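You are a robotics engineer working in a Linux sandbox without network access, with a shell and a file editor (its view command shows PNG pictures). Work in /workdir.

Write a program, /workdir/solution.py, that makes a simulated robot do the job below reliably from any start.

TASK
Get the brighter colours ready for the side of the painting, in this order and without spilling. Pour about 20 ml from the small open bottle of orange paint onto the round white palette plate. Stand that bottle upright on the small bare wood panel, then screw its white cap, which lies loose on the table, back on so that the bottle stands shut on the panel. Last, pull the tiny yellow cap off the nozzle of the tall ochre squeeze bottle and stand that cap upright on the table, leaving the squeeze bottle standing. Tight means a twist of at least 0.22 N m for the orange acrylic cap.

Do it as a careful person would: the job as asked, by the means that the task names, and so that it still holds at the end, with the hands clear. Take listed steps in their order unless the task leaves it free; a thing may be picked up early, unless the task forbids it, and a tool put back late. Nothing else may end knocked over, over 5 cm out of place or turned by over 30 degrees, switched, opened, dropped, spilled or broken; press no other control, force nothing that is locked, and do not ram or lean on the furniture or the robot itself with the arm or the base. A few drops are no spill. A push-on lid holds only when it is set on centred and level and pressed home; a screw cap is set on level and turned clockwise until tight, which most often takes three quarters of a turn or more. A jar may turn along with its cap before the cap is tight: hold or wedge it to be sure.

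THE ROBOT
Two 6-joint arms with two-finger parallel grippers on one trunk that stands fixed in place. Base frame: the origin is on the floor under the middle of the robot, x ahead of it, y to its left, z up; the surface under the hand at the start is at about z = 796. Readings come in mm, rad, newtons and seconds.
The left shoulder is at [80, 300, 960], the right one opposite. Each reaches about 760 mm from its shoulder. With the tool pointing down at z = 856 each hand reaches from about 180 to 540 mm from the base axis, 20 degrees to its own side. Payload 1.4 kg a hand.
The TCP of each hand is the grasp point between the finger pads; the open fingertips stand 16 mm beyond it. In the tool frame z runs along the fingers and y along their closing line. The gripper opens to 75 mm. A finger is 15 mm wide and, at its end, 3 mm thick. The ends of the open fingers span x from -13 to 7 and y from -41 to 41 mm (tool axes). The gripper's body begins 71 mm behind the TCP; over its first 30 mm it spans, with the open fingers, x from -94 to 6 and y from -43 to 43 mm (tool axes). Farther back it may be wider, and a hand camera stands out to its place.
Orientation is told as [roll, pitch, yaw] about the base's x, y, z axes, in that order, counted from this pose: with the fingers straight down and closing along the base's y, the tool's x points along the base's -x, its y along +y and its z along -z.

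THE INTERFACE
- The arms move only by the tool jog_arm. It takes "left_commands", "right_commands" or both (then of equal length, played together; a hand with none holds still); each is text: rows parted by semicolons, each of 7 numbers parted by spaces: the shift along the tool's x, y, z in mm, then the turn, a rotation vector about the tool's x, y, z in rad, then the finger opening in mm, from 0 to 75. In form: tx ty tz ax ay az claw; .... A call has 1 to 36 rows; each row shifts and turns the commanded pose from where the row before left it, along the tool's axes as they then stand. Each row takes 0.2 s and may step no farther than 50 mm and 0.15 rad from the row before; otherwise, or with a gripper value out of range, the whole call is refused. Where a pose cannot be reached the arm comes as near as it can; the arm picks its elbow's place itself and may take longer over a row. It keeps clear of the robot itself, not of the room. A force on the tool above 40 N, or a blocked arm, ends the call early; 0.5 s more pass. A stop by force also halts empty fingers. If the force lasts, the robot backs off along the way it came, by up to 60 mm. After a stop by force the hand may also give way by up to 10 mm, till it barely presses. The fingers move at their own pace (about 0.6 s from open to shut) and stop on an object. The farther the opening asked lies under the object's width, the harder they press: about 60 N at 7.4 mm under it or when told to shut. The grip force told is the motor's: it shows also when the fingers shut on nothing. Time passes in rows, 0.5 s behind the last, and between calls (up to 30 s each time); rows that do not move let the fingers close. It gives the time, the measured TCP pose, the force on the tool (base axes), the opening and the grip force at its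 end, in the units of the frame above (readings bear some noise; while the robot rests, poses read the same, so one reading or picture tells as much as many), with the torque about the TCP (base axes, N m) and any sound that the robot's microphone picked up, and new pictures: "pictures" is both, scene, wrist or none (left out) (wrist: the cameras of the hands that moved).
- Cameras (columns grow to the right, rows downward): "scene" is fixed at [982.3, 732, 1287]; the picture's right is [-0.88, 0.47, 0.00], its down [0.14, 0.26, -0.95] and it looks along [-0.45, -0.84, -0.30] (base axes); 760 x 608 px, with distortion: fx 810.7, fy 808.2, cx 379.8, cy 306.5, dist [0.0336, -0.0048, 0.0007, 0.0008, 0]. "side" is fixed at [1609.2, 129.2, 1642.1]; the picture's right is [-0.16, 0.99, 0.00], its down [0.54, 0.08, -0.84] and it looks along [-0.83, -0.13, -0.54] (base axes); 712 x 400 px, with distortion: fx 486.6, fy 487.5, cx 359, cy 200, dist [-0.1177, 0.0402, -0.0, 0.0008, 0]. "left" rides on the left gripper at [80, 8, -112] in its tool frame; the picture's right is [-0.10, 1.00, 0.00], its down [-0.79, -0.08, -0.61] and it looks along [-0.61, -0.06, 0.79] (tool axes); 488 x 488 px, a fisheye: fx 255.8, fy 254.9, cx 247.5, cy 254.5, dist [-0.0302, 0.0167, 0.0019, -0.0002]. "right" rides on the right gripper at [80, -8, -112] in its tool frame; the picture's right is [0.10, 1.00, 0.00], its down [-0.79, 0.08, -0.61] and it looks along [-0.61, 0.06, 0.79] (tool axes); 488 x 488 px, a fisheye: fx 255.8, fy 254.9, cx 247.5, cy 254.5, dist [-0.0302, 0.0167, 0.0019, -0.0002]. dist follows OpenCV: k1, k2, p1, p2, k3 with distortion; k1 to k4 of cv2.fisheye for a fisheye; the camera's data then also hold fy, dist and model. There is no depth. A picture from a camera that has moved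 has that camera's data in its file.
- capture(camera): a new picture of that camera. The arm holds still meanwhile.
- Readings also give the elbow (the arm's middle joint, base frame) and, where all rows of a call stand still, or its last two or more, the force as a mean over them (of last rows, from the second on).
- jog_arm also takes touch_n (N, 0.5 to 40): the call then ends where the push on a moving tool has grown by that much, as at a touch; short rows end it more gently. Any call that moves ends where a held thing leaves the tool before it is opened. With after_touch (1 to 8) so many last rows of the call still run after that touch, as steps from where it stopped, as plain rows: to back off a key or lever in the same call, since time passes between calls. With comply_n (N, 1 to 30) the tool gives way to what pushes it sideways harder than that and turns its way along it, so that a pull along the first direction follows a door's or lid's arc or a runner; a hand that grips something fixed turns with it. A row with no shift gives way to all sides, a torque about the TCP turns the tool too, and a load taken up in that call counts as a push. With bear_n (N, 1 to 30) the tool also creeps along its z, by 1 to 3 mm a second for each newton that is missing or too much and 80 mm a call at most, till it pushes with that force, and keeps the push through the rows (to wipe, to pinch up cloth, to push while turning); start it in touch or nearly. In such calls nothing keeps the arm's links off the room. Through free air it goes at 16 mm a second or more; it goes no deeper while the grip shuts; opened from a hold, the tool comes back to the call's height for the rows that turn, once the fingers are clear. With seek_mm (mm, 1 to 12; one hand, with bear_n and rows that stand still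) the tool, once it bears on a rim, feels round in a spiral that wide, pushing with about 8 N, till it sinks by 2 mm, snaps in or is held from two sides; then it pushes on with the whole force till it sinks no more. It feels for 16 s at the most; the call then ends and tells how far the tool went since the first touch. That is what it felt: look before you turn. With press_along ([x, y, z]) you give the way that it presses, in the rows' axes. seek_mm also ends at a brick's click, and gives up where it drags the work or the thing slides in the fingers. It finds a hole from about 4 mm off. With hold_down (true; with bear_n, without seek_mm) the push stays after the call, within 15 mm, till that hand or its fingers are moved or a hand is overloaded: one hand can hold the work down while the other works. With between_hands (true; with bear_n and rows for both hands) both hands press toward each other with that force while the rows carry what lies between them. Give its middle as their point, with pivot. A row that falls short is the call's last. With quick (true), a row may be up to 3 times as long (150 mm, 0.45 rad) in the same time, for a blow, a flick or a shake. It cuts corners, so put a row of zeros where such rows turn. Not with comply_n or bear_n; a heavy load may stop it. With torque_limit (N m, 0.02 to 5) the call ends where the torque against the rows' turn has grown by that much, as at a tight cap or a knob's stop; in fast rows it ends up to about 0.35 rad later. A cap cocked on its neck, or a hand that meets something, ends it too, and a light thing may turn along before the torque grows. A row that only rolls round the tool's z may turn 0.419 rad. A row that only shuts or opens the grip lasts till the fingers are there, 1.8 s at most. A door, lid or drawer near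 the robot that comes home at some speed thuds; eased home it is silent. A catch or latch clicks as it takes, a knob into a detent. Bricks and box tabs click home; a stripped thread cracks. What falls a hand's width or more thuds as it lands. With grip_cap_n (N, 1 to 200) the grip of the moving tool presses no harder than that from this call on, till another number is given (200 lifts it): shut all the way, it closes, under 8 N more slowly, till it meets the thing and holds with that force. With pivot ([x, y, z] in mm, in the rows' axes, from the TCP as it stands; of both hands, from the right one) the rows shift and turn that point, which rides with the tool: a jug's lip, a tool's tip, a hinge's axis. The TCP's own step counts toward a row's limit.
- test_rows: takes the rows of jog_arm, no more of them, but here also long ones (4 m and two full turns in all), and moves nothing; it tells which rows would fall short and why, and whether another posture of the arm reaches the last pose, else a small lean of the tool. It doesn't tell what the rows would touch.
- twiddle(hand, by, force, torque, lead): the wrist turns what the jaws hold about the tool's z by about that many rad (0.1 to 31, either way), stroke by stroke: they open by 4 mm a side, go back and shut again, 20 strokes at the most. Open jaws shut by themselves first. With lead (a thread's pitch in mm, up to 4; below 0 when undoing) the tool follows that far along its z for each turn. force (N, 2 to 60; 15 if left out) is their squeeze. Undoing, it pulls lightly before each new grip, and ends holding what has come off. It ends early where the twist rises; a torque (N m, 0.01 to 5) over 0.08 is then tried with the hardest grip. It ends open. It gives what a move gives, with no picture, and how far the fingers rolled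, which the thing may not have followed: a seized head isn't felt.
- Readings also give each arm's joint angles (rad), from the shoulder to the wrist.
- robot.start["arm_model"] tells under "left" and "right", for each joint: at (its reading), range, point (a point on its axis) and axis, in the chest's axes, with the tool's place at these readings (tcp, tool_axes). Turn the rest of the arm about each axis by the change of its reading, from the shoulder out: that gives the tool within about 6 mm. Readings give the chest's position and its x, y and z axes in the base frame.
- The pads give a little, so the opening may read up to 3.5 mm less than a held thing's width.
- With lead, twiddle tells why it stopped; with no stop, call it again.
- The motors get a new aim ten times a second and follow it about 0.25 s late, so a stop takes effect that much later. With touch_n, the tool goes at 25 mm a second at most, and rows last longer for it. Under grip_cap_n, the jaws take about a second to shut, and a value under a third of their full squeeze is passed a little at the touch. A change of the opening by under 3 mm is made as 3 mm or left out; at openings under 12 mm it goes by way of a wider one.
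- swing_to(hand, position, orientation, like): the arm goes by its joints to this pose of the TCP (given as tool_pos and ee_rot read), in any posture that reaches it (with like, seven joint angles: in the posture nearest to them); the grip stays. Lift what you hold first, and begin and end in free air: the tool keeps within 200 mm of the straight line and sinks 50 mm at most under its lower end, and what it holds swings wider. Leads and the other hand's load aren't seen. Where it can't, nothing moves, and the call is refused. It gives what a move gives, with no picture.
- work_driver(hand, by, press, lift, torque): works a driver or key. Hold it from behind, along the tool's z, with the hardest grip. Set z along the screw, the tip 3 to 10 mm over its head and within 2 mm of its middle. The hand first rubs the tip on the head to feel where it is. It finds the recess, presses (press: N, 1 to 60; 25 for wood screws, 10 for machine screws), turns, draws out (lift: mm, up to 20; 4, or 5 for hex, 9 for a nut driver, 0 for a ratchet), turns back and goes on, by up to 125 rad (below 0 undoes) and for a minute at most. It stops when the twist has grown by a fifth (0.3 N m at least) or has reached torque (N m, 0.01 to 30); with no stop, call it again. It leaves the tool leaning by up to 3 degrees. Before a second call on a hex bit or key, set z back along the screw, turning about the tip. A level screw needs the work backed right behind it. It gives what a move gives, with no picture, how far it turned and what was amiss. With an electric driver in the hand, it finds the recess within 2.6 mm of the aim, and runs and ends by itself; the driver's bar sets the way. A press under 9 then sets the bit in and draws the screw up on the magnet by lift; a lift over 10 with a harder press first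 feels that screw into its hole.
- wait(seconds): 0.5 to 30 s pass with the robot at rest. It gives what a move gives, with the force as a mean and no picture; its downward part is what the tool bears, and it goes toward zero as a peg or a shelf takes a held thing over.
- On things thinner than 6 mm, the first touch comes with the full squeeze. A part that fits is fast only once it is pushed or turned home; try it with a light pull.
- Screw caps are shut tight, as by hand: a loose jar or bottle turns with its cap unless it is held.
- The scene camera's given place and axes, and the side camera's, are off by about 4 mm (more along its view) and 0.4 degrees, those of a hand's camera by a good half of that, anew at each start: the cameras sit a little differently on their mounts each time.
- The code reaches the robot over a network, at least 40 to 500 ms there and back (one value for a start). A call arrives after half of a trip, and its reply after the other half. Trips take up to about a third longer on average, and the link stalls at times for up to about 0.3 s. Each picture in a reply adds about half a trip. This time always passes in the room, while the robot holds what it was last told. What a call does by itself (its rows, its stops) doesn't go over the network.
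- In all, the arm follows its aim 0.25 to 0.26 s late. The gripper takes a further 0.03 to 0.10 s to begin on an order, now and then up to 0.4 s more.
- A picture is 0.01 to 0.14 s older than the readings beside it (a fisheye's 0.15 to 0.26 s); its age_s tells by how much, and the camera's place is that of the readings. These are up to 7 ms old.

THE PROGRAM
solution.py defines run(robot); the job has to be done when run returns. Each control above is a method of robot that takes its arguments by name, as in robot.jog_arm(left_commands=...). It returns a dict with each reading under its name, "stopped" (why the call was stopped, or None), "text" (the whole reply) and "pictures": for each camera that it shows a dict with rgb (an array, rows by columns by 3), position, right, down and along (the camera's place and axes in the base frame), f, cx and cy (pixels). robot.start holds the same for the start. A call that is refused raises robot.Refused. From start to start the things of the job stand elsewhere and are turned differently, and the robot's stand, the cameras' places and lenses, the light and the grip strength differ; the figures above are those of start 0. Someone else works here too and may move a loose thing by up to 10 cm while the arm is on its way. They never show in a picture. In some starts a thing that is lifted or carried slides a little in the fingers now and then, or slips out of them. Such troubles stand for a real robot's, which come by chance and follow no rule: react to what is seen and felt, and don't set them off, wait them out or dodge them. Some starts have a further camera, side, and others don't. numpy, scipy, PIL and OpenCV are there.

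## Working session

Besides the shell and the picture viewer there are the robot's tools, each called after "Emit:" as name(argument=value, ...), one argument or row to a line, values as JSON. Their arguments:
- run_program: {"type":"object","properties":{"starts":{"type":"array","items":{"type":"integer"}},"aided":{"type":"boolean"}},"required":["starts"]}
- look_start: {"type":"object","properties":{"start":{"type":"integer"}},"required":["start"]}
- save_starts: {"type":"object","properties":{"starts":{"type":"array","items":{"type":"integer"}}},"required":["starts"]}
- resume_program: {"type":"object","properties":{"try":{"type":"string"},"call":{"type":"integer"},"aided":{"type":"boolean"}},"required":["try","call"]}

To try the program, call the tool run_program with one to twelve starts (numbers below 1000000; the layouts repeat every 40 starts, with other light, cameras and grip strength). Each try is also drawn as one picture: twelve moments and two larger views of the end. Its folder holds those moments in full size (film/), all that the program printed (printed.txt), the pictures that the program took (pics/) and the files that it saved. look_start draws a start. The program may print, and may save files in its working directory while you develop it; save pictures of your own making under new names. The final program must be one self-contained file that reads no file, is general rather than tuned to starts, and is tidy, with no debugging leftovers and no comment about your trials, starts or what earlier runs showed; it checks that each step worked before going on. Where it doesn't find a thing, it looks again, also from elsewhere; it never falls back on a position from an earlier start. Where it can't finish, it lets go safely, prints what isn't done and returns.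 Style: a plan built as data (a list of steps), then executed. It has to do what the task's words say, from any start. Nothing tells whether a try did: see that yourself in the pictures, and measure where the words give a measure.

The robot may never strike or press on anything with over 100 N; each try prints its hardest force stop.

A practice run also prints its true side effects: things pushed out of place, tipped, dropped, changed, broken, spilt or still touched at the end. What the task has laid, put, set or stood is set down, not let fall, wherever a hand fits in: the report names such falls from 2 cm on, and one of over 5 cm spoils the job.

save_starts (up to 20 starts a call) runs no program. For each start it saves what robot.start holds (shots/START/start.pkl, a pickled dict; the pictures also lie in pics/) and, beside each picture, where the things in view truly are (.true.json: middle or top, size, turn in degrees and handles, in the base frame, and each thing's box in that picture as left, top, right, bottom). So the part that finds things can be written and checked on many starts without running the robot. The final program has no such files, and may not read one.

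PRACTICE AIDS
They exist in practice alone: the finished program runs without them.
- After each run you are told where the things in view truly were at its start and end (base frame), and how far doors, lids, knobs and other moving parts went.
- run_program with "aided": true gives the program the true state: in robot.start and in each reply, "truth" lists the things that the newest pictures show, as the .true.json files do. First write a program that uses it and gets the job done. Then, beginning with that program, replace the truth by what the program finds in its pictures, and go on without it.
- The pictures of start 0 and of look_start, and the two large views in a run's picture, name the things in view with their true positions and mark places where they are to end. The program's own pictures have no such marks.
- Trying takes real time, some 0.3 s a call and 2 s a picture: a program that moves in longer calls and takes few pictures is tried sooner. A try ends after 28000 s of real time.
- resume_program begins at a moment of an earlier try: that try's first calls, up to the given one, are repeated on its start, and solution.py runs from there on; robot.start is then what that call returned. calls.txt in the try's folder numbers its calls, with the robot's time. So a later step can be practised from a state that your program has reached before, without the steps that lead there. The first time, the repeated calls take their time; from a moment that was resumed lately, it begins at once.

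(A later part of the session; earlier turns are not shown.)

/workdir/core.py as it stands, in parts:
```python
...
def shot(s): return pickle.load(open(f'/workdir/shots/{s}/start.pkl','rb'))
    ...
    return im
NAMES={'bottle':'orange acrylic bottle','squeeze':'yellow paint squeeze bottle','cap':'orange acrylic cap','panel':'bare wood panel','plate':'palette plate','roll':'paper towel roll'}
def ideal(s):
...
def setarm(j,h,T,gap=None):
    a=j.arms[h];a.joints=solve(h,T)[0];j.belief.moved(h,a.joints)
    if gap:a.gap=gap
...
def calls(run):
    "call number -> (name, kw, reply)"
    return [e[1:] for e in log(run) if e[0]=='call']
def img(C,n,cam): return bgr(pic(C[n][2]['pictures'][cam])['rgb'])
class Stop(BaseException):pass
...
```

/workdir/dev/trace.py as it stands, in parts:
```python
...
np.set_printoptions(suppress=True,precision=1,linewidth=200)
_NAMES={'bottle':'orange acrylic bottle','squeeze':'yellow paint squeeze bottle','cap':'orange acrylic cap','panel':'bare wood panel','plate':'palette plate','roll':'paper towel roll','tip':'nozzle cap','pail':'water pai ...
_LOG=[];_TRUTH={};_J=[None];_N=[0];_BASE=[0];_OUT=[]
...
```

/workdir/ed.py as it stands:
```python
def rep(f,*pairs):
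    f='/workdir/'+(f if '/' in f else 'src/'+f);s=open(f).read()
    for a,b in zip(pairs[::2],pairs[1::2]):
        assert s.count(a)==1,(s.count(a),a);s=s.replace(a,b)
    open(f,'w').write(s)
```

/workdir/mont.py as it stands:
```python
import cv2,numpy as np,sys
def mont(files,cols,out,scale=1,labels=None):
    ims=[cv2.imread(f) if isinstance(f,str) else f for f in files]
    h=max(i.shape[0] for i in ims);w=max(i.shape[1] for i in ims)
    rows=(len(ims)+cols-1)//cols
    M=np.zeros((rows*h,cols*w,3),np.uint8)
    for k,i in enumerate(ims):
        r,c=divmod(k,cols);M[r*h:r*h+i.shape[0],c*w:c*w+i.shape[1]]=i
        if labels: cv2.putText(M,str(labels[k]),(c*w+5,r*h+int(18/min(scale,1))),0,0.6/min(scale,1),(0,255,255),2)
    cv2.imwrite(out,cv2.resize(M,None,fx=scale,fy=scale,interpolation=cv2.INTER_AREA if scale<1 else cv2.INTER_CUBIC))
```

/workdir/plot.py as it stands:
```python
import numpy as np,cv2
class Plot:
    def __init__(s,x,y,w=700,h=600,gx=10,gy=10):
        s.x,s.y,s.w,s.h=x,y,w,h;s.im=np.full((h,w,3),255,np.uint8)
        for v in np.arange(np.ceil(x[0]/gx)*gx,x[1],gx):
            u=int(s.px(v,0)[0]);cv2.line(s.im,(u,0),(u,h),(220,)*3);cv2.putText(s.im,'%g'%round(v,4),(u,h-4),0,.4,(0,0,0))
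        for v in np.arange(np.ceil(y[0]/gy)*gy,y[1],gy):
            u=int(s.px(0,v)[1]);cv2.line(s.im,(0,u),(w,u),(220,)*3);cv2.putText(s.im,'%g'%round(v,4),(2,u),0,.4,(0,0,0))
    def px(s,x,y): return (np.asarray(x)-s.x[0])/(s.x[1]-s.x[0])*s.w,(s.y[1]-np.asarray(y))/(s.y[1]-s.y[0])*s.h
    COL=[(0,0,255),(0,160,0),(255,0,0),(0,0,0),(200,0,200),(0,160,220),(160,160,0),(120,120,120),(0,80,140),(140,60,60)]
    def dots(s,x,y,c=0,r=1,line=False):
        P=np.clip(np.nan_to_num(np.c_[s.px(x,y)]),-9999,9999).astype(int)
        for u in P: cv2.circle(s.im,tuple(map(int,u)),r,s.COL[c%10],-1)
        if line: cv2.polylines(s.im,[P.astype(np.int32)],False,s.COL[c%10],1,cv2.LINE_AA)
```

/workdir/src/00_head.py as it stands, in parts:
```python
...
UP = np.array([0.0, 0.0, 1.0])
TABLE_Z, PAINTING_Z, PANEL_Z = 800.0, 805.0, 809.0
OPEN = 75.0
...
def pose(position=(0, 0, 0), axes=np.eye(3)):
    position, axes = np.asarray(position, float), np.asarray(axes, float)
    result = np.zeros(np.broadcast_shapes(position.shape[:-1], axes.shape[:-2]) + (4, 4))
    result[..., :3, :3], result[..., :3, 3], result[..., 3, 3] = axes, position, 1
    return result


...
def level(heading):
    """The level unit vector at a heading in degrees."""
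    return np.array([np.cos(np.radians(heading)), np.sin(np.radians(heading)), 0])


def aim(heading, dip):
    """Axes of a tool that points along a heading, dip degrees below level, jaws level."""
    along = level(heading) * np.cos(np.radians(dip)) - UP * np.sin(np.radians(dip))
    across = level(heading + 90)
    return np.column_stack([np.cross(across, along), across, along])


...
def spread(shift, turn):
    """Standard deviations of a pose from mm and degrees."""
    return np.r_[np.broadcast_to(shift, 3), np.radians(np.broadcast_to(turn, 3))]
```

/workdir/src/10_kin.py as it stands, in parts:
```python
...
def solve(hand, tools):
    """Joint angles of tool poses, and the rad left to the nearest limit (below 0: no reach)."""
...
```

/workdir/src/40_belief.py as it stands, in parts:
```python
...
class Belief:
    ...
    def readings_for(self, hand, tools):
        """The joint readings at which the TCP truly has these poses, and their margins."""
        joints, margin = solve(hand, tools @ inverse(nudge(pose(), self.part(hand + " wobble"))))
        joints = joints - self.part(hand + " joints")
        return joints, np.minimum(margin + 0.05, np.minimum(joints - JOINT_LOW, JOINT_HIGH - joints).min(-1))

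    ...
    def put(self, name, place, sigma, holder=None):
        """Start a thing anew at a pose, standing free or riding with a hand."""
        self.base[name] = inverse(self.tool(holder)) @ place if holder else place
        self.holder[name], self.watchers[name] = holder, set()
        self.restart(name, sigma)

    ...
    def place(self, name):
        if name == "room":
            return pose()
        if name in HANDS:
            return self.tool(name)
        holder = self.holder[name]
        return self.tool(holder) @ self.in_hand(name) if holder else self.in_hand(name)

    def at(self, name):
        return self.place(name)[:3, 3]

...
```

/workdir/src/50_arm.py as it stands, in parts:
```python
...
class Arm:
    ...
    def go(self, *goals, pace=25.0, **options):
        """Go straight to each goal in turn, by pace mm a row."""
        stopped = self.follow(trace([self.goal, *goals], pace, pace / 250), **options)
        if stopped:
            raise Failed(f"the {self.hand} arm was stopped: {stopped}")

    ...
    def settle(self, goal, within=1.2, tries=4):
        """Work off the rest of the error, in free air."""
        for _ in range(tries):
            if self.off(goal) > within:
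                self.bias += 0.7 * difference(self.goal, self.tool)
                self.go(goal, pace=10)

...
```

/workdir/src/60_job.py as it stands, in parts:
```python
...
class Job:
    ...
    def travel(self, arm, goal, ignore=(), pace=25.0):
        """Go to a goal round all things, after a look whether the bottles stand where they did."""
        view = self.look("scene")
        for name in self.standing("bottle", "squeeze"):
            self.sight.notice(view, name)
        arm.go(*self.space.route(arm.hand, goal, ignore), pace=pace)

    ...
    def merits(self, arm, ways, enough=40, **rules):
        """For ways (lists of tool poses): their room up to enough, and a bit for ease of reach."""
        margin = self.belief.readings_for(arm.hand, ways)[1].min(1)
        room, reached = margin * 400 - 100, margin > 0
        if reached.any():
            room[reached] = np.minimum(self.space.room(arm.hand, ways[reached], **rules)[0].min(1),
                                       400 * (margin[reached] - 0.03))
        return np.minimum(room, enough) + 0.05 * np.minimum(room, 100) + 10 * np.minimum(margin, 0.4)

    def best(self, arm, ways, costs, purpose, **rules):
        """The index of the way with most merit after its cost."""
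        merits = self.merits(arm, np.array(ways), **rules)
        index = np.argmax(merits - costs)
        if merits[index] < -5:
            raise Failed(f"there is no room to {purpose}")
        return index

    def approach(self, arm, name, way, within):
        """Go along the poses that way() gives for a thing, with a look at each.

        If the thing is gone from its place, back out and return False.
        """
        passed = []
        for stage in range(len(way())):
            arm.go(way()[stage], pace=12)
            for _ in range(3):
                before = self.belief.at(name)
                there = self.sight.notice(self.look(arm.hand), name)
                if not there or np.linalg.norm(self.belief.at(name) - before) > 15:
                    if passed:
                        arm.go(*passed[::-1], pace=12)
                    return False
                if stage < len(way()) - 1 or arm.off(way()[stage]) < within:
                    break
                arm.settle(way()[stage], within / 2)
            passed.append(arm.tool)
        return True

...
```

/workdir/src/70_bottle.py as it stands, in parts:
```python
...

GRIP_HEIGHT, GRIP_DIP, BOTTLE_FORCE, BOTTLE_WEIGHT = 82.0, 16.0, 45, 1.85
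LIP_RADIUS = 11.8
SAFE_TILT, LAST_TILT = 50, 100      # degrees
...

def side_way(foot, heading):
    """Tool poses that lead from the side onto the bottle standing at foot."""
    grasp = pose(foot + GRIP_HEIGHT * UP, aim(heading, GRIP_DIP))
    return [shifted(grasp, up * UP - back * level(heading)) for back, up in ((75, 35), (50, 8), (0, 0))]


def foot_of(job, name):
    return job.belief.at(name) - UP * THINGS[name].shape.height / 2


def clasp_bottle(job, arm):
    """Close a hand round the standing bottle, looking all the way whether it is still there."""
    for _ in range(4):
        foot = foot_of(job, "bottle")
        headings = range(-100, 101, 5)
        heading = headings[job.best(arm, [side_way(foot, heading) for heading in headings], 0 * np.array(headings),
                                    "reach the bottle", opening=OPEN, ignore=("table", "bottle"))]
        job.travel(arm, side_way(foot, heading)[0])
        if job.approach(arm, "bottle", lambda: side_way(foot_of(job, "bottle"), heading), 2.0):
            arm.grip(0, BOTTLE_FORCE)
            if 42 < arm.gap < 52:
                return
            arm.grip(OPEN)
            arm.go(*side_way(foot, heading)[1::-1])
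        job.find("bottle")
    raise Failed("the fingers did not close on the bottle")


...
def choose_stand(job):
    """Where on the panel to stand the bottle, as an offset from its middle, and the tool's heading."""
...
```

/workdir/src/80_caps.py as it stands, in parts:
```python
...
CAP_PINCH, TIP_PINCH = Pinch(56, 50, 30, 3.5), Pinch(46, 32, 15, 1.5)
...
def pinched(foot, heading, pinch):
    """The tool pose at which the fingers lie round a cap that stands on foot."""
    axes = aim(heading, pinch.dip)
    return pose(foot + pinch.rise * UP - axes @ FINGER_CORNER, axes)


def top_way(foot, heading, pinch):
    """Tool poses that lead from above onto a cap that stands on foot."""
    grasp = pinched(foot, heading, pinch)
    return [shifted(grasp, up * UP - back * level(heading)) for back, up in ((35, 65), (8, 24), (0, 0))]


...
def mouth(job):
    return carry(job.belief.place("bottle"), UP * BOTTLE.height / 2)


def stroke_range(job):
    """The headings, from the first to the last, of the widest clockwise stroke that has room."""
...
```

```bash
cd /workdir && sed -n '/== pull/,$p' runs/015_start3/trace.txt | cut -c1-200; echo; sed -n '/== pull/,$p' runs/015_start9/trace.txt | cut -c1-200; python3 - <<'EOF'
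from core import *
C=calls('015_start3');ims=[]
for n in range(17,37):
    r=C[n][2]
    if 'right' in r.get('pictures',{}):
        t={x['name']:x for x in r.get('truth',[])};print(n,[ (k,t[k]['centre']) for k in ('nozzle cap','yellow paint squeeze bottle') if k in t])
        im=img(C,n,'right');cv2.putText(im,str(n),(5,20),0,.7,(0,255,255),2);ims.append(im)
mont(ims[:6]+ims[-2:],4,'v/a.png',.85)
EOF
```

```text
== pull call 10
   fuse #11 right right share 1.00 n 118 [-0.3 -0.1  0.   0.1 -0.1 -0.1] 
   fuse #11 right room share 0.22 n 116 [ 0.  -0.   0.  -0.   0.2 -0.1] 
   fuse #11 right squeeze share 0.97 n 101 [ 0.3  0.  -0.5 -0.3 -0.5 -0. ] 
   fuse #12 scene bottle share 1.00 n 129 [-6.9 -3.  -2.  -0.2 -0.3  0. ] 
   fuse #12 scene squeeze share 0.93 n 137 [-1.1 -0.9  0.1 -0.6 -0.1 -0.1] 
   route [[495.0, -353.0, 1083.0]]
 #13 r t 20.1 tcp [ 494.8 -352.8 1080.7] cmd-q [-0.2  0.8 -1.3 -0.  -0.3  0.4] gap 32.4 F [-4.2, 1.5, -3.1] M [-0.02, 0.07, 0.02]   off [ 0.5  0.2  2.3  0.  -0.2 -0.1]
 #14 r t 21.5 tcp [ 495.1 -352.6 1081.2] cmd-q [-0.1 -0.1 -0.2  0.1 -0.2  0.1] gap 32.4 F [1.0, -0.6, 1.9] M [0.0, 0.06, 0.05]   off [ 0.2 -0.   1.8 -0.   0.   0.1]
   fuse #15 right room share 0.33 n 114 [ 0.   0.   0.   0.9  0.6 -0.6] 
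   fuse #15 right squeeze share 0.92 n 122 [-0.3 -5.8  1.3 -1.6 -0.7  0.1] 
 #16 r t 23.7 tcp [ 519.4 -361.8 1042. ] cmd-q [-0.3  0.5  0.4 -0.3  0.3 -0.2] gap 32.4 F [-0.1, 0.6, 1.9] M [-0.02, 0.03, -0.06]   off [-0.3 -0.2  0.  -0.  -0.1 -0. ]
   fuse #17 right room share 0.36 n 123 [0.  0.  0.  0.9 0.1 0.1] 
   fuse #17 right squeeze share 0.93 n 129 [-0.9 -0.6  0.2 -1.8 -0.9  0.2] 
 #18 r t 25.5 tcp [ 527.1 -365.3 1019.2] cmd-q [-0.3  0.4  0.7 -0.4  0.6 -0.1] gap 32.4 F [0.3, 0.2, 1.4] M [0.04, 0.07, -0.01]   off [-0.8  0.4 -1.2  0.3  0.   0.1]
   fuse #19 right room share 0.34 n 116 [ 0.  -0.   0.  -0.3  0.2 -0.2] 
   fuse #19 right squeeze share 0.93 n 130 [-1.   0.8 -0.2 -1.4 -0.7  0.2] 
 #20 r t 27.3 tcp [ 526.6 -364.3 1015. ] cmd-q [ 0.1 -0.5  0.4 -0.1  0.   0.1] gap 32.4 F [3.8, -0.4, 0.9] M [-0.01, 0.02, 0.01]   off [-0.2 -0.4  3.1  0.1 -0.2 -0.1]
 #21 r t 28.7 tcp [ 524.4 -363.9 1016.8] cmd-q [-0.  -0.7 -0.2 -0.2  0.   0.2] gap 32.4 F [1.0, -0.4, -0.7] M [-0.01, 0.01, -0.04]   off [ 1.9 -0.8  1.3 -0.  -0.5 -0.1]
 #22 r t 30.2 tcp [ 529.5 -364.7 1022.4] cmd-q [-0.1 -0.6  0.2 -0.2 -0.   0. ] gap 32.4 F [2.7, -1.4, 0.7] M [0.06, 0.04, -0.07]   off [-3.2  0.  -4.4 -0.1  0.9  0.2]
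 #23 r t 31.7 tcp [ 524.1 -364.5 1016.2] cmd-q [-0.1 -0.6  0.6 -0.3  0.  -0.2] gap 32.4 F [0.8, 1.1, 0.4] M [-0.02, -0.04, -0.04]   off [ 2.3 -0.2  1.9 -0.1 -0.6  0. ]
   fuse #24 right room share 0.31 n 108 [ 0.  -0.   0.  -1.1  0.2 -0.6] 
   fuse #24 right squeeze share 0.94 n 132 [-0.3  1.4  0.2 -0.7 -0.8  0.2] 
 #25 r t 33.4 tcp [ 526.3 -363.4 1017.8] cmd-q [ 0.1 -0.3  0.1 -0.4 -0.2  0.2] gap 32.4 F [0.5, -0.1, 0.1] M [0.04, 0.02, 0.07]   off [ 0.3 -0.9  0.3  0.3  0.   0.1]
 #26 r t 34.9 tcp [ 526.3 -364.2 1017.9] cmd-q [-0.1 -0.1 -0.3 -0.1  0.4  0. ] gap 32.4 F [-1.4, -0.6, -1.2] M [0.0, 0.01, 0.02]   off [ 0.2 -0.1  0.1  0.2  0.   0.2]
   fuse #27 right room share 0.34 n 117 [-0.   0.   0.   0.4  0.1  0.2] 
   fuse #27 right squeeze share 0.94 n 132 [-0.2  0.9  0.5 -1.1 -1.3  0.2] 
 #28 r t 38.3 tcp [ 527.5 -364.5 1018.5] cmd-q [ 0.1 -0.1 -0.3  0.2 -0.3  0.2] gap 9.0 F [0.1, 0.6, 0.6] M [-0.03, 0.08, -0.01] {'grip_cap_n': 15} 
   put tip [ 533.2 -366.9 1006.6] ('right',)
 #29 r t 39.7 tcp [ 527.2 -363.8 1018.4] cmd-q [-0.   0.3 -1.5  1.5 -0.1  0.2] gap 9.0 F [-0.7, 0.7, -1.4] M [-0.04, -0.1, -0.01] {'pictures': 'both'}  off [-0.7 -0.6  2.6 -0.   0.4 -0.2]
 #30 r t 41.4 tcp [ 524.7 -364.  1019. ] cmd-q [ 0.  -0.1 -0.8  0.1 -0.   0.2] gap 9.0 F [-3.5, 0.3, -1.6] M [-0.01, -0.12, 0.02] {'pictures': 'both'}  off [ 1.8 -0.3  5.  -0.2 -0.8 -0.1]
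 #31 r t 43.0 tcp [ 523.8 -363.1 1019.5] cmd-q [-0.1 -0.2 -0.9 -0.1  0.   0.1] gap 9.0 F [-3.2, -0.2, -2.9] M [-0.02, -0.07, 0.0] {'pictures': 'both'}  off [ 2.7 -1.2  7.5 -0.2 -1.3 -0.2]
 #32 r t 44.6 tcp [ 522.9 -363.3 1019.7] cmd-q [-0.1 -0.2 -1.1 -0.2 -0.   0.2] gap 9.0 F [-4.9, 0.8, -3.4] M [-0.04, -0.05, 0.0] {'pictures': 'both'}  off [ 3.6 -1.  10.3 -0.2 -1.8 -0.2]
 #33 r t 46.4 tcp [ 526.9 -364.1 1028.3] cmd-q [ 0.  -0.2 -0.2 -0.  -0.1  0.1] gap 9.0 F [-7.8, 0.0, -4.2] M [-0.03, -0.08, -0.02] {'pictures': 'both'}  off [-0.3 -0.2  4.8 -0.2 -0.8 -0.1]
 #34 r t 48.0 tcp [ 527.  -363.8 1034.3] cmd-q [-0.   0.  -0.5  0.3  0.   0.1] gap 9.0 F [-2.3, -0.3, -2.7] M [0.0, -0.05, -0.01] {'pictures': 'both'}  off [-0.4 -0.5  3.8 -0.1 -0.5 -0.1]
 #35 r t 49.6 tcp [ 527.1 -363.8 1040.5] cmd-q [-0.1  0.1 -0.4  0.3  0.1  0. ] gap 9.0 F [-2.9, 0.6, -1.3] M [-0.01, -0.1, 0.01] {'pictures': 'both'}  off [-0.6 -0.5  2.6 -0.1 -0.3 -0. ]
 #36 r t 51.2 tcp [ 527.  -364.1 1046.9] cmd-q [ 0.   0.3 -0.4  0.4 -0.   0.1] gap 9.0 F [-4.3, 0.3, -2.4] M [-0.02, -0.05, -0.03] {'pictures': 'both'}  off [-0.5 -0.2  1.1 -0.1 -0.1 -0.1]
-- err bottle [2, 3, 1] squeeze [3, 2, 4] plate [3, 2, 9] roll [8, -1, 1] panel [4, 1, 2] cap [3, 2, 0] tip [2, 2, 2] | 34s l[-0.  -0.1 -0.2 -1.4 -0.5  0.1] r[ 0.1 -0.4  0.2 -0.3  0.3  2.3]

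== pull call 10
   fuse #11 right right share 1.00 n 118 [-0.4 -0.3 -0.1  0.  -0.1 -0.1] 
   fuse #11 right room share 0.38 n 166 [-0.   0.  -0.   1.2 -0.2  0.2] 
   fuse #11 right squeeze share 0.97 n 146 [ 1.1  0.4  0.7 -1.6  0.3  0. ] 
   fuse #12 scene bottle share 1.00 n 127 [-0.6  0.  -0.  -0.1 -0.2 -0.1] 
   fuse #12 scene squeeze share 0.91 n 133 [-11.5 -12.3  -6.2  -2.    1.7  -0.1] 
   route [[607.0, -262.0, 1084.0]]
 #13 r t 21.6 tcp [ 607.  -263.9 1084.4] cmd-q [ 0.2  1.3 -1.4  0.5 -0.2  0.4] gap 31.6 F [-6.7, -1.4, -4.6] M [-0.03, -0.03, 0.05]   off [-0.3  2.2 -0.8 -0.3  0.8 -0.3]
 #14 r t 23.3 tcp [ 607.3 -261.6 1082.2] cmd-q [ 0.2  0.9 -1.3  1.  -0.3  0.3] gap 31.6 F [-6.6, -2.2, -3.5] M [0.03, -0.06, 0.08]   off [-0.6 -0.1  1.4 -0.1  0.1 -0.1]
   fuse #15 right room share 0.28 n 94 [ 0.   0.   0.  -1.1  1.  -1.1] 
   fuse #15 right squeeze share 0.94 n 124 [ 2.1  3.2  7.7  0.1 -0.7  0. ] 
 #16 r t 25.8 tcp [ 638.2 -262.7 1040.6] cmd-q [-0.2  0.9 -1.6  0.6  0.2 -0.4] gap 31.6 F [-4.7, -0.9, -0.8] M [0.01, -0.05, -0.03]   off [-1.9 -0.1  2.1  0.  -0.1  0.3]
   fuse #17 right room share 0.31 n 107 [ 0.   0.   0.  -0.3 -0.5 -0.9] 
   fuse #17 right squeeze share 0.94 n 132 [ 6.6 -2.5 10.8  0.1 -1.1 -0. ] REJECTED
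   put squeeze [ 657.4 -266.4  905.1] {}
   fuse #17 right squeeze share 0.93 n 128 [-0.2  0.  13.5  0.  -1.1 -0. ] 
 #18 r t 28.0 tcp [ 652.7 -265.2 1013.1] cmd-q [-0.2  2.8 -5.7  1.9  0.  -0.4] gap 31.6 F [-1.8, 0.7, -0.2] M [0.01, 0.06, -0.06]   off [ 4.2 -0.4  6.3 -0.  -0.8  0.1]
   fuse #19 right room share 0.28 n 96 [-0.   0.  -0.  -0.5  0.2 -0.4] 
   fuse #19 right squeeze share 0.95 n 133 [-6.6 -0.6  2.9  0.1 -0.2  0. ] 
 #20 r t 30.0 tcp [ 649.9 -265.5 1007.1] cmd-q [-0.1 -2.2  0.1 -1.4 -0.5 -0.3] gap 31.6 F [3.7, 0.5, -3.4] M [0.07, 0.12, -0.04]   off [ 4.   0.4 13.   0.3 -2.2  0. ]
 #21 r t 31.5 tcp [ 658.4 -265.4 1032.9] cmd-q [-0.2  0.5 -3.   1.5  0.  -0.3] gap 31.6 F [-0.1, 0.2, -1.6] M [-0.05, 0.09, -0.02]   off [ -4.5   0.3 -12.7  -0.1   2.5   0.1]
 #22 r t 33.1 tcp [ 653.8 -265.1 1033. ] cmd-q [-0.2  4.4 -6.4  4.  -0.1 -0.2] gap 31.6 F [-7.0, 0.0, -1.1] M [-0.02, -0.06, -0.04]   off [  0.1  -0.  -12.8  -0.2   1.7  -0.2]
 #23 r t 34.7 tcp [ 650.6 -264.6 1004.7] cmd-q [-0.2  4.4 -9.7  4.7 -0.3 -0.2] gap 31.6 F [-5.3, -0.5, -2.2] M [0.05, -0.09, -0.01]   off [ 3.2 -0.5 15.5  0.  -2.1 -0.2]
   fuse #24 right room share 0.30 n 103 [ 0.   0.   0.  -0.2 -2.7  0.3] REJECTED
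   put squeeze [ 662.7 -264.9  905.1] {}
   fuse #24 right squeeze share 0.93 n 114 [-0.4  0.  23.6  0.1 -3.8  0.1] REJECTED
 #25 r t 36.9 tcp [ 656.9 -265.  1017.3] cmd-q [-0.1 -1.2  0.1 -0.7 -0.2 -0.1] gap 31.6 F [1.0, 0.4, -0.8] M [0.0, 0.08, 0.0]   off [-1.2  0.7 -0.9  0.2  0.1  0.2]
 #26 r t 38.5 tcp [ 658.  -264.5 1019.7] cmd-q [-0.1  1.9 -5.7  2.8  0.1 -0.1] gap 31.6 F [3.3, 0.9, 0.9] M [0.0, 0.02, -0.05]   off [-2.4  0.2 -3.3  0.1  0.7 -0. ]
 #27 r t 40.0 tcp [ 654.  -265.1 1021.5] cmd-q [-0.1  2.  -3.7  1.8  0.1  0. ] gap 31.6 F [-2.9, -0.4, -1.2] M [-0.04, -0.02, 0.01]   off [ 1.6  0.8 -5.1  0.1  0.  -0. ]
 #28 r t 41.6 tcp [ 657.5 -263.9 1017.2] cmd-q [-0.1  2.9 -4.7  1.9  0.1  0.2] gap 31.6 F [-5.4, -0.7, -0.5] M [-0.01, -0.03, -0.01]   off [-1.9 -0.4 -0.8  0.   0.2 -0.1]
   fuse #29 right room share 0.26 n 84 [ 0.   0.  -0.  -0.5  0.4 -1.6] 
   fuse #29 right squeeze share 0.94 n 125 [-3.8  1.5  6.7  0.2 -0.3  0.1] 
 #30 r t 43.6 tcp [ 650.4 -263.1 1012.7] cmd-q [ 0.1  1.1 -4.5  2.2 -0.2  0.3] gap 31.6 F [-0.6, -0.9, -1.4] M [-0.01, -0.05, 0.06]   off [ 3.7  0.4  5.5  0.4 -1.1  0.8]
 #31 r t 45.2 tcp [ 655.  -262.5 1018.9] cmd-q [-0.  -1.1  0.2 -0.4  0.3 -0.5] gap 31.6 F [2.1, 0.4, -2.9] M [-0.04, 0.1, -0.01]   off [-0.9 -0.2 -0.7 -0.1  0.4  0.6]
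 #32 r t 46.7 tcp [ 653.4 -261.6 1010.1] cmd-q [-0.3 -1.7  0.2 -0.6  0.3 -0.3] gap 31.6 F [1.3, -0.4, -2.2] M [0.02, 0.11, -0.07]   off [ 0.8 -1.1  8.1  0.2 -1.1 -0.1]
 #33 r t 48.3 tcp [ 654.8 -263.4 1033. ] cmd-q [-0.2  1.1 -2.5  1.2  0.  -0.1] gap 31.6 F [0.4, -0.5, 0.0] M [-0.04, 0.04, -0.01]   off [ -0.6   0.7 -14.8  -0.2   1.9  -0.1]
 #34 r t 51.7 tcp [ 655.  -263.5 1043.1] cmd-q [-0.2  2.4 -3.3  2.   0.1 -0.1] gap 0.0 F [-4.0, 0.1, 0.0] M [0.04, -0.09, -0.03] {'grip_cap_n': 15} 
 #35 r t 53.6 tcp [ 654.8 -263.5 1045.2] cmd-q [-0.2  2.1 -2.4  1.6 -0.  -0. ] gap 32.1 F [-4.6, -0.4, 0.6] M [0.01, -0.11, -0.01] {'grip_cap_n': 200} 
 #36 r t 56.2 tcp [ 609.1 -261.6 1072.9] cmd-q [ 0.2  2.6 -7.4  3.8 -0.3  0.4] gap 32.1 F [6.2, 0.5, 2.3] M [-0.03, 0.06, 0.01]   off [-2.4 -0.1 10.6  0.2 -1.3  0. ]
   fuse #37 right room share 0.29 n 103 [ 0.   0.   0.  -0.3  0.4  0.1] 
   fuse #37 right squeeze share 0.96 n 129 [-5.2  2.4  3.1  0.2 -0.8 -0. ] 
FAILED there is no room to reach the tip
-- err bottle [-8, -3, -2] squeeze [5, 0, 4] plate [-4, 1, 8] panel [-6, -1, 0] pail [-7, -3, 1] roll [1, -3, 3] cap [-4, -2, -1] | 24s l[ 0.1  0.   0.1  0.5  2.8 -1.6] r[-0.1  0.6 -0.4  2.7 -0.1 -0.1
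17 [('nozzle cap', [531.0, -369.0, 1005.0]), ('yellow paint squeeze bottle', [531.0, -369.0, 903.0])]
19 [('nozzle cap', [531.0, -369.0, 1005.0]), ('yellow paint squeeze bottle', [531.0, -369.0, 903.0])]
24 [('nozzle cap', [531.0, -369.0, 1005.0]), ('yellow paint squeeze bottle', [531.0, -369.0, 903.0])]
27 [('nozzle cap', [531.0, -369.0, 1005.0]), ('yellow paint squeeze bottle', [531.0, -369.0, 903.0])]
29 [('nozzle cap', [531.0, -369.0, 1005.0]), ('yellow paint squeeze bottle', [531.0, -369.0, 904.0])]
30 [('nozzle cap', [528.0, -368.0, 1005.0]), ('yellow paint squeeze bottle', [530.0, -369.0, 904.0])]
31 [('nozzle cap', [527.0, -368.0, 1006.0]), ('yellow paint squeeze bottle', [529.0, -369.0, 904.0])]
32 [('nozzle cap', [526.0, -368.0, 1006.0]), ('yellow paint squeeze bottle', [528.0, -369.0, 904.0])]
33 [('nozzle cap', [530.0, -369.0, 1014.0]), ('yellow paint squeeze bottle', [530.0, -369.0, 903.0])]
34 [('nozzle cap', [530.0, -369.0, 1020.0]), ('yellow paint squeeze bottle', [530.0, -369.0, 903.0])]
35 [('nozzle cap', [531.0, -369.0, 1027.0]), ('yellow paint squeeze bottle', [530.0, -369.0, 903.0])]
36 [('nozzle cap', [531.0, -369.0, 1033.0]), ('yellow paint squeeze bottle', [530.0, -369.0, 903.0])]
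```

View /workdir/v/a.png

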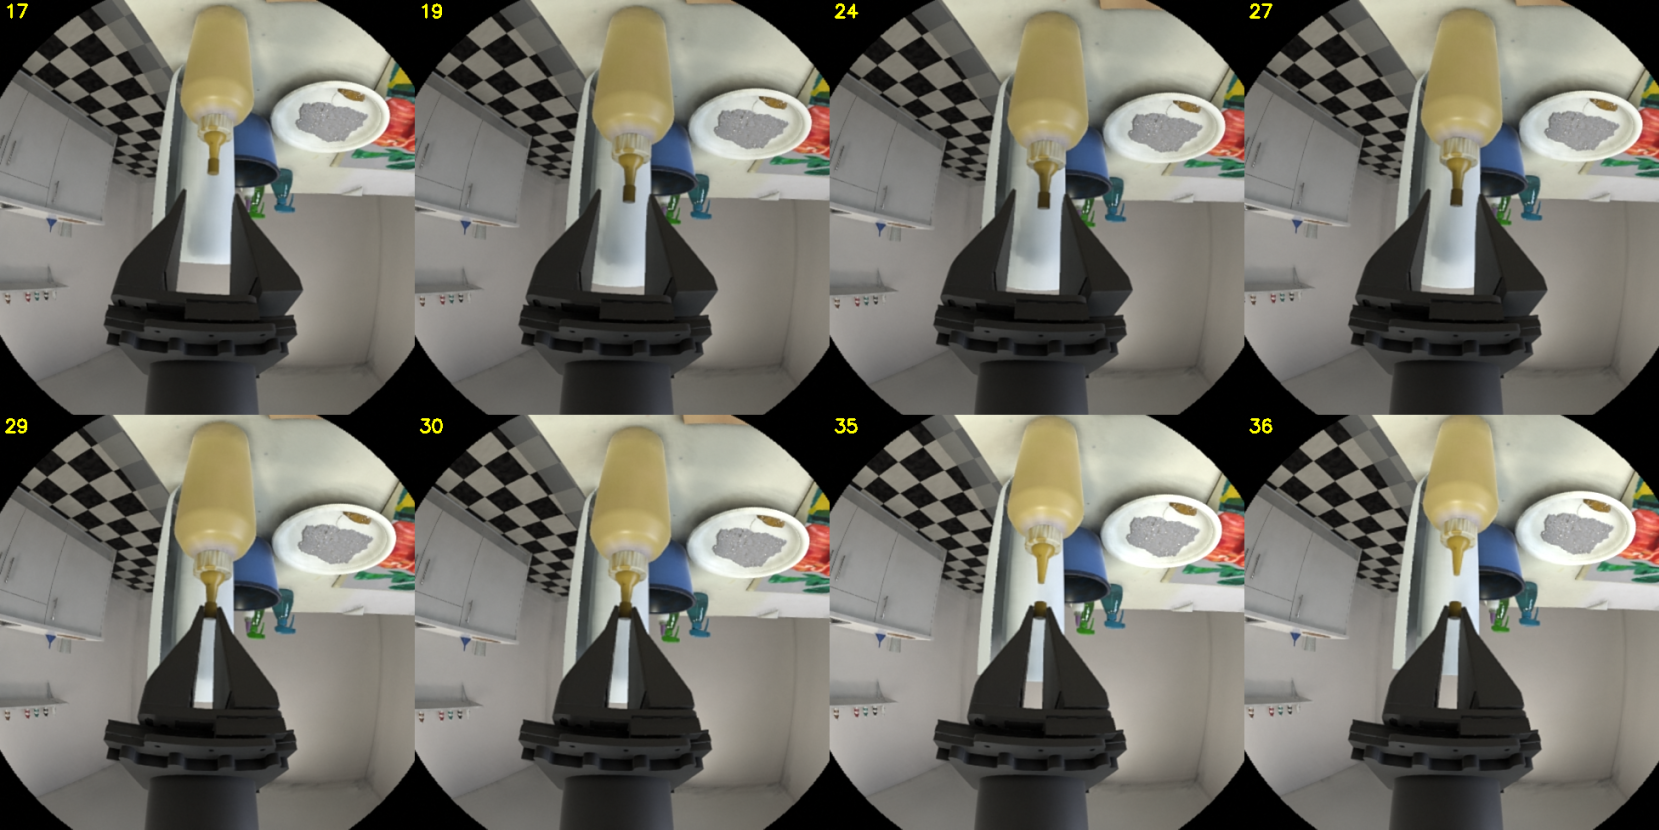

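```bash
cd /workdir && cat > t14.py <<'EOF'
from core import *
for dip in (56,46,38,30,22,14):
    o=[]
    for r in (420,480,540,570,600,640,680):
        T=pinched(np.array([60.+r,-300,999.5]),0,TIP_PINCH._replace(dip=dip));q,m=solve('right',T);o.append('%5.2f/%5.2f'%(q[2],q[3]))
    print(dip,*o)
print('cap on neck')
for dip in (60,56,50,44):
  for h in (0,30,50):
    o=[]
    for r in (360,420,480,525,560):
        T=pinched(np.array([60.+r,-300,926]),h,CAP_PINCH._replace(dip=dip));q,m=solve('right',T);o.append('%5.2f/%5.2f/%5.2f'%(q[2],q[3],q[5]))
    print(dip,h,*o)
print(shot(3)['arm_model']['right'])
EOF
python3 t14.py
```

```text
56  1.55/ 0.82  1.22/ 0.90  0.68/ 1.10  0.24/ 1.30  0.24/ 1.27  0.24/ 1.23  0.24/ 1.20
46  1.81/ 0.55  1.54/ 0.58  1.20/ 0.68  0.96/ 0.76  0.58/ 0.93  0.24/ 1.06  0.24/ 1.03
38  2.00/ 0.32  1.76/ 0.33  1.47/ 0.39  1.29/ 0.45  1.07/ 0.53  0.60/ 0.73  0.24/ 0.88
30  2.17/ 0.09  1.96/ 0.08  1.69/ 0.12  1.54/ 0.16  1.36/ 0.22  1.06/ 0.33  0.57/ 0.54
22  2.34/-0.15  2.13/-0.18  1.88/-0.15  1.74/-0.12  1.58/-0.08  1.34/ 0.01  1.02/ 0.14
14  2.49/-0.42  2.28/-0.46  2.04/-0.43  1.90/-0.40  1.76/-0.36  1.53/-0.28  1.27/-0.18
cap on neck
60 0  1.97/ 0.62/ 0.00  1.72/ 0.65/ 0.00  1.39/ 0.74/ 0.00  1.07/ 0.86/ 0.00  0.68/ 1.02/ 0.00
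60 30  1.92/ 0.71/-0.53  1.65/ 0.75/-0.52  1.31/ 0.85/-0.51  0.95/ 0.98/-0.51  0.36/ 1.25/-0.51
60 50  1.81/ 0.87/-0.92  1.53/ 0.92/-0.90  1.15/ 1.04/-0.89  0.69/ 1.24/-0.88  0.24/ 1.43/-0.87
56 0  2.06/ 0.52/ 0.00  1.82/ 0.54/ 0.00  1.52/ 0.61/ 0.00  1.23/ 0.71/ 0.00  0.93/ 0.83/ 0.00
56 30  1.99/ 0.63/-0.54  1.74/ 0.65/-0.52  1.42/ 0.74/-0.51  1.11/ 0.85/-0.50  0.75/ 1.00/-0.50
56 50  1.87/ 0.81/-0.93  1.60/ 0.85/-0.91  1.24/ 0.96/-0.89  0.85/ 1.11/-0.88  0.24/ 1.39/-0.87
50 0  2.19/ 0.37/ 0.00  1.96/ 0.37/ 0.00  1.68/ 0.43/ 0.00  1.44/ 0.50/ 0.00  1.20/ 0.59/ 0.00
50 30  2.10/ 0.50/-0.54  1.86/ 0.51/-0.51  1.57/ 0.57/-0.50  1.31/ 0.65/-0.49  1.04/ 0.76/-0.49
50 50  1.95/ 0.73/-0.95  1.69/ 0.75/-0.91  1.37/ 0.83/-0.89  1.04/ 0.95/-0.87  0.63/ 1.13/-0.86
44 0  2.31/ 0.22/ 0.00  2.09/ 0.20/ 0.00  1.84/ 0.24/ 0.00  1.61/ 0.30/ 0.00  1.41/ 0.37/ 0.00
44 30  2.21/ 0.37/-0.53  1.98/ 0.35/-0.50  1.72/ 0.40/-0.48  1.47/ 0.47/-0.47  1.25/ 0.55/-0.46
44 50  2.02/ 0.65/-0.96  1.78/ 0.65/-0.91  1.48/ 0.71/-0.88  1.19/ 0.80/-0.86  0.89/ 0.92/-0.85
{'at': [0.00524, 0.46618, 0.0, 1.62752, 1.0451, 1.57359, -0.00419], 'range': [[-2.58309, 3.01942], [-1.53589, 2.05949], [0.0, 0.0], [0.03491, 3.05433], [-1.53589, 1.53589], [0.03491, 3.10669], [-2.05949, 2.05949]], 'point': [[60.0, -300.0, -40.9], [80.0, -299.9, 0.0], [80.0, -299.9, 0.0], [198.7, -299.2, 235.8], [440.9, -298.0, 165.5], [480.6, -297.8, 91.6], [441.2, -298.1, 56.2]], 'axis': [[0.0, 0.0, 1.0], [-0.0053, 1.0, 0.0], [0.0, 0.0, 0.0], [-0.0053, 1.0, 0.0], [-0.0053, 1.0, 0.0], [-1.0, -0.0053, -0.0028], [0.0028, -0.0028, -1.0]], 'slides': [False, False, False, False, False, False, False], 'tcp': [397.6, -298.9, -75.0], 'tool_axes': [[-1.0, -0.0094, -0.0028], [-0.0094, 1.0, -0.0028], [0.0028, -0.0028, -1.0]]}
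```

```bash
cd /workdir && python3 - <<'EOF'
from ed import rep
rep('60_job.py','''        """For ways (lists of tool poses): their room up to enough, and a bit for ease of reach."""
        margin = self.belief.readings_for(arm.hand, ways)[1].min(1)
        room, reached = margin * 400 - 100, margin > 0
''','''        """For ways (lists of tool poses): their room up to enough, and more for a bent elbow."""
        joints, margin = self.belief.readings_for(arm.hand, ways)
        margin, elbow = margin.min(1), joints[..., 2].min(1)
        room, reached = margin * 400 - 100, margin > 0
''','''        return np.minimum(room, enough) + 0.05 * np.minimum(room, 100) + 10 * np.minimum(margin, 0.4)
''','''        ease = 10 * np.minimum(margin, 0.4) + 30 * np.minimum(elbow, 1.1)
        return np.minimum(room, enough) + 0.05 * np.minimum(room, 100) + ease
''','''        merits = self.merits(arm, np.array(ways), **rules)
        index = np.argmax(merits - costs)
        if merits[index] < -5:
''','''        index = np.argmax(self.merits(arm, np.array(ways), enough, **rules) - costs)
        room, margin = self.space.room(arm.hand, np.array(ways[index]), **rules)
        if room.min() < -3 or margin.min() < 0:
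''','def best(self, arm, ways, costs, purpose, **rules):','def best(self, arm, ways, costs, purpose, enough=40, **rules):',
'''                arm.settle(way()[stage], within / 2)''','''                arm.settle(way()[stage], 0.8 * within)''')
rep('70_bottle.py','''def side_way(foot, heading):
    """Tool poses that lead from the side onto the bottle standing at foot."""
    grasp = pose(foot + GRIP_HEIGHT * UP, aim(heading, GRIP_DIP))
''','''def side_way(foot, heading, hand="right"):
    """Tool poses that lead from the side onto the bottle standing at foot."""
    height, short = CLASPS[hand]
    grasp = pose(foot + height * UP - short * level(heading), aim(heading, GRIP_DIP))
''','''GRIP_HEIGHT, GRIP_DIP, BOTTLE_FORCE, BOTTLE_WEIGHT = 82.0, 16.0, 45, 1.85
''','''CLASPS = {"right": (82, 0), "left": (76, 3)}    # the TCP's height, and how far short of the axis it stays
GRIP_DIP, BOTTLE_FORCE, BOTTLE_WEIGHT = 16.0, 45, 1.85
''','''        heading = headings[job.best(arm, [side_way(foot, heading) for heading in headings], 0 * np.array(headings),
                                    "reach the bottle", opening=OPEN, ignore=("table", "bottle"))]
        job.travel(arm, side_way(foot, heading)[0])
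        if job.approach(arm, "bottle", lambda: side_way(foot_of(job, "bottle"), heading), 2.0):''',
'''        costs = 0.25 * np.array(headings) if arm is job.left else 0     # leave room for the right hand
        heading = headings[job.best(arm, [side_way(foot, heading, arm.hand) for heading in headings], costs,
                                    "reach the bottle", opening=OPEN, ignore=("table", "bottle"))]
        job.travel(arm, side_way(foot, heading, arm.hand)[0])
        if job.approach(arm, "bottle", lambda: side_way(foot_of(job, "bottle"), heading, arm.hand), 2.5):''',
'''            arm.go(*side_way(foot, heading)[1::-1])''','''            arm.go(*side_way(foot, heading, arm.hand)[1::-1])''')
EOF
cat > t15.py <<'EOF'
import core
from core import *
for s in range(40):
    j=ideal(s);b=j.belief
    foot=foot_of(j,'bottle');hs=range(-100,101,5)
    h=hs[j.best(j.right,[side_way(foot,h) for h in hs],0,'x',opening=OPEN,ignore=('table','bottle'))]
    setarm(j,'right',side_way(foot,h)[2],47);b.put('bottle',b.place('bottle'),spread(1,1),'right')
    off,h2=choose_stand(j);foot=b.at('panel')*[1,1,0]+off+PANEL_Z*UP
    b.put('bottle',pose(foot+66.5*UP),spread(2,1));setarm(j,'right',pose((400,-300,1080),aim(0,60)),75)
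    W=[side_way(foot,h,'left') for h in hs];hl=hs[j.best(j.left,W,.25*np.array(hs),'x',opening=OPEN,ignore=('table','bottle'))]
    T=side_way(foot,hl,'left')[2];setarm(j,'left',T,47);o=[]
    for dip in (56,50,45):
        core.CAP_PINCH=P=CAP_PINCH._replace(dip=dip)
        f,l=stroke_range(j);W=np.array([pinched(mouth(j)-16*UP,h,P) for h in range(l,f+1,5)]);r,m=j.space.room('right',W,40,('table','bottle','cap'))
        c=foot_of(j,'cap');H=range(-80,101,5);hc=H[j.best(j.right,[top_way(c,h,P) for h in H],0,'x',opening=50,ignore=('table','cap'))]
        o.append('| %3d..%3d room %2.0f J3 %.2f cap h%3d r%3.0f'%(f,l,r.min(),solve('right',W)[0][:,2].min(),hc,j.space.room('right',np.array(top_way(c,hc,P)),50,('table','cap'))[0].min()))
    print('%2d'%s,foot[:2].round(),'hl',hl,'J3 %.2f'%solve('left',T)[0][2],*o)
EOF
python3 t15.py
```

```text
 0 [ 417. -190.] hl -80 J3 1.68 | 110.. 80 room  8 J3 1.39 cap h 75 r 49 | 110.. 75 room  8 J3 1.36 cap h 75 r 61 | 105.. 85 room 10 J3 1.42 cap h 70 r 67
 1 [ 465. -189.] hl -100 J3 1.10 |  95.. 60 room  8 J3 1.26 cap h 70 r 57 | 100.. 50 room  7 J3 1.19 cap h 70 r 66 | 100.. 45 room  6 J3 1.18 cap h 60 r 73
 2 [ 428. -235.] hl -100 J3 1.11 |  95.. 60 room  8 J3 1.48 cap h 70 r 52 | 100.. 50 room  7 J3 1.40 cap h 65 r 61 | 100.. 45 room  6 J3 1.38 cap h 65 r 70
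 3 [ 440. -235.] hl -95 J3 1.14 | 100.. 65 room  8 J3 1.35 cap h -5 r 18 | 100.. 55 room  7 J3 1.33 cap h -5 r 29 |  95.. 65 room  9 J3 1.39 cap h  0 r 33
 4 [ 432. -177.] hl -100 J3 1.38 |  95.. 65 room  9 J3 1.47 cap h 70 r 58 | 100.. 50 room  7 J3 1.42 cap h 65 r 69 | 105.. 40 room  5 J3 1.33 cap h 60 r 74
 5 [ 491. -226.] hl -80 J3 1.13 |  95.. 75 room  5 J3 1.05 cap h 50 r 52 |  95.. 75 room  8 J3 1.04 cap h 50 r 63 |  90.. 70 room  7 J3 1.15 cap h 50 r 72
 6 [ 409. -275.] hl -95 J3 1.08 |  95.. 65 room  8 J3 1.54 cap h 35 r 55 |  95.. 60 room  8 J3 1.52 cap h 45 r 61 |  95.. 60 room  8 J3 1.50 cap h 45 r 68
 7 [ 440. -185.] hl -100 J3 1.29 |  95.. 60 room  8 J3 1.42 cap h 55 r 46 | 100.. 50 room  7 J3 1.36 cap h 55 r 57 | 105.. 40 room  5 J3 1.27 cap h 55 r 66
 8 [ 457. -183.] hl -100 J3 1.19 |  95.. 60 room  8 J3 1.32 cap h 70 r 58 | 100.. 50 room  7 J3 1.25 cap h 65 r 68 | 100.. 45 room  6 J3 1.24 cap h 60 r 74
 9 [ 527. -181.] hl -80 J3 1.14 |  85.. 65 room  0 J3 0.90 cap h 65 r 63 |  85.. 65 room  4 J3 0.98 cap h 55 r 72 |  85.. 65 room  6 J3 1.03 cap h 50 r 79
10 [ 473. -218.] hl -90 J3 1.12 | 100.. 70 room  8 J3 1.13 cap h 55 r 62 |  95.. 75 room 10 J3 1.20 cap h 55 r 72 |  95.. 75 room 10 J3 1.19 cap h 50 r 77
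11 [ 472. -194.] hl -95 J3 1.15 |  95.. 70 room  9 J3 1.21 cap h 70 r 56 | 100.. 55 room  7 J3 1.13 cap h 70 r 66 | 100.. 55 room  7 J3 1.12 cap h 60 r 71
12 [ 480. -185.] hl -95 J3 1.14 |  95.. 70 room  9 J3 1.15 cap h 75 r 53 | 100.. 55 room  7 J3 1.07 cap h 70 r 64 |  95.. 65 room  9 J3 1.18 cap h 65 r 70
13 [ 471. -227.] hl -90 J3 1.08 |  90.. 70 room  8 J3 1.27 cap h-15 r 10 |  90.. 65 room  8 J3 1.29 cap h-15 r 21 |  85.. 65 room  8 J3 1.39 cap h-15 r 30
14 [ 446. -201.] hl -100 J3 1.18 |  95.. 60 room  8 J3 1.39 cap h 75 r 42 | 100.. 50 room  7 J3 1.32 cap h 75 r 54 | 100.. 45 room  6 J3 1.31 cap h 70 r 61
15 [ 507. -209.] hl -80 J3 1.13 |  95.. 70 room  3 J3 0.90 cap h-25 r 29 |  90.. 70 room  7 J3 1.03 cap h-25 r 40 |  90.. 70 room  7 J3 1.04 cap h-25 r 50
16 [ 490. -185.] hl -95 J3 1.07 |  90.. 70 room  9 J3 1.15 cap h 40 r 41 |  95.. 60 room  8 J3 1.09 cap h 45 r 52 |  95.. 60 room  8 J3 1.09 cap h 45 r 60
17 [ 466. -185.] hl -100 J3 1.12 |  95.. 60 room  8 J3 1.25 cap h 65 r 50 | 100.. 50 room  7 J3 1.18 cap h 70 r 60 | 100.. 45 room  6 J3 1.18 cap h 65 r 69
18 [ 473. -186.] hl -100 J3 1.06 |  95.. 60 room  8 J3 1.20 cap h-30 r 21 | 100.. 50 room  7 J3 1.13 cap h-20 r 25 | 100.. 45 room  6 J3 1.12 cap h -5 r 27
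19 [ 504. -188.] hl -90 J3 1.07 |  90.. 70 room  8 J3 1.03 cap h 70 r 54 |  90.. 65 room  8 J3 1.07 cap h 70 r 66 |  95.. 55 room  6 J3 0.96 cap h 65 r 71
20 [ 490. -211.] hl -90 J3 1.04 |  95.. 70 room  8 J3 1.07 cap h-40 r 28 |  95.. 65 room  8 J3 1.07 cap h-40 r 39 |  95.. 65 room  8 J3 1.06 cap h-30 r 43
21 [ 459. -174.] hl -100 J3 1.22 |  95.. 60 room  8 J3 1.30 cap h  5 r 41 | 100.. 50 room  7 J3 1.24 cap h  5 r 50 | 100.. 45 room  6 J3 1.24 cap h 10 r 56
22 [ 499. -224.] hl -80 J3 1.09 |  95.. 75 room  5 J3 0.98 cap h-30 r 34 |  90.. 70 room  7 J3 1.08 cap h-15 r 37 |  90.. 70 room  7 J3 1.09 cap h -5 r 41
23 [ 490. -185.] hl -95 J3 1.07 |  90.. 70 room  9 J3 1.15 cap h-30 r 24 |  95.. 60 room  8 J3 1.09 cap h-15 r 27 |  95.. 60 room  8 J3 1.09 cap h -5 r 31
24 [ 550. -194.] hl -65 J3 1.12 |  70..  0 room -10 J3 0.96 cap h 30 r  9 |  65.. -5 room -12 J3 1.18 cap h 30 r 22 |  60..-10 room -15 J3 1.37 cap h 25 r 28
25 [ 428. -185.] hl -80 J3 1.66 | 110.. 80 room  8 J3 1.32 cap h 75 r 53 | 105.. 85 room 10 J3 1.37 cap h 70 r 63 | 105.. 80 room  9 J3 1.35 cap h 65 r 70
26 [ 451. -186.] hl -100 J3 1.22 |  95.. 60 room  8 J3 1.35 cap h 55 r 45 | 100.. 50 room  7 J3 1.29 cap h 55 r 56 | 100.. 45 room  6 J3 1.28 cap h 55 r 65
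27 [ 434. -244.] hl -95 J3 1.12 | 100.. 65 room  8 J3 1.38 cap h 65 r 40 | 100.. 55 room  7 J3 1.36 cap h 60 r 50 |  95.. 60 room  8 J3 1.41 cap h 60 r 59
28 [ 459. -217.] hl -95 J3 1.12 |  95.. 70 room  9 J3 1.30 cap h 15 r  8 | 100.. 55 room  7 J3 1.21 cap h 25 r 15 |  95.. 65 room  9 J3 1.29 cap h 25 r 24
29 [ 473. -218.] hl -90 J3 1.12 | 100.. 70 room  8 J3 1.13 cap h 60 r 64 |  95.. 75 room 10 J3 1.20 cap h 55 r 72 |  95.. 75 room 10 J3 1.19 cap h 50 r 77
30 [ 500. -212.] hl -85 J3 1.07 |  95.. 75 room  8 J3 0.97 cap h -5 r 16 |  95.. 65 room  7 J3 0.98 cap h -5 r 27 |  90.. 70 room  8 J3 1.10 cap h -5 r 37
31 [ 507. -195.] hl -85 J3 1.12 |  95.. 70 room  5 J3 0.91 cap h-25 r 19 |  90.. 70 room  8 J3 1.04 cap h-10 r 21 |  90.. 70 room  8 J3 1.07 cap h -5 r 26
32 [ 468. -200.] hl -95 J3 1.15 |  95.. 70 room  9 J3 1.24 cap h 80 r 42 | 100.. 55 room  7 J3 1.16 cap h 75 r 51 | 100.. 50 room  6 J3 1.15 cap h 70 r 57
33 [ 423. -268.] hl -90 J3 1.13 | 100.. 70 room  8 J3 1.42 cap h 65 r 66 |  95.. 75 room 10 J3 1.46 cap h 55 r 72 |  95.. 70 room  9 J3 1.44 cap h 55 r 78
34 [ 467. -235.] hl -90 J3 1.06 |  95.. 75 room  9 J3 1.23 cap h 70 r 60 |  95.. 75 room 10 J3 1.22 cap h 65 r 69 |  95.. 70 room  9 J3 1.21 cap h 60 r 74
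35 [ 424. -246.] hl -95 J3 1.18 | 100.. 65 room  8 J3 1.44 cap h 70 r 41 | 100.. 55 room  7 J3 1.41 cap h 65 r 49 |  95.. 65 room  9 J3 1.47 cap h 65 r 59
36 [ 553. -159.] hl -80 J3 1.05 |  80.. 10 room -10 J3 0.68 cap h-20 r 28 |  80.. 60 room  2 J3 0.84 cap h-20 r 39 |  80.. 60 room  5 J3 0.94 cap h-20 r 49
37 [ 473. -218.] hl -90 J3 1.12 | 100.. 70 room  8 J3 1.13 cap h 60 r 64 |  95.. 75 room 10 J3 1.20 cap h 55 r 72 |  95.. 75 room 10 J3 1.19 cap h 50 r 77
38 [ 510. -196.] hl -85 J3 1.09 |  90.. 70 room  5 J3 0.98 cap h  0 r 16 |  90.. 70 room  8 J3 1.01 cap h  0 r 27 |  90.. 70 room  8 J3 1.03 cap h  0 r 36
39 [ 466. -235.] hl -90 J3 1.07 |  95.. 75 room  9 J3 1.24 cap h 65 r 50 |  95.. 75 room 10 J3 1.23 cap h 65 r 60 |  95.. 70 room  9 J3 1.22 cap h 60 r 66
```

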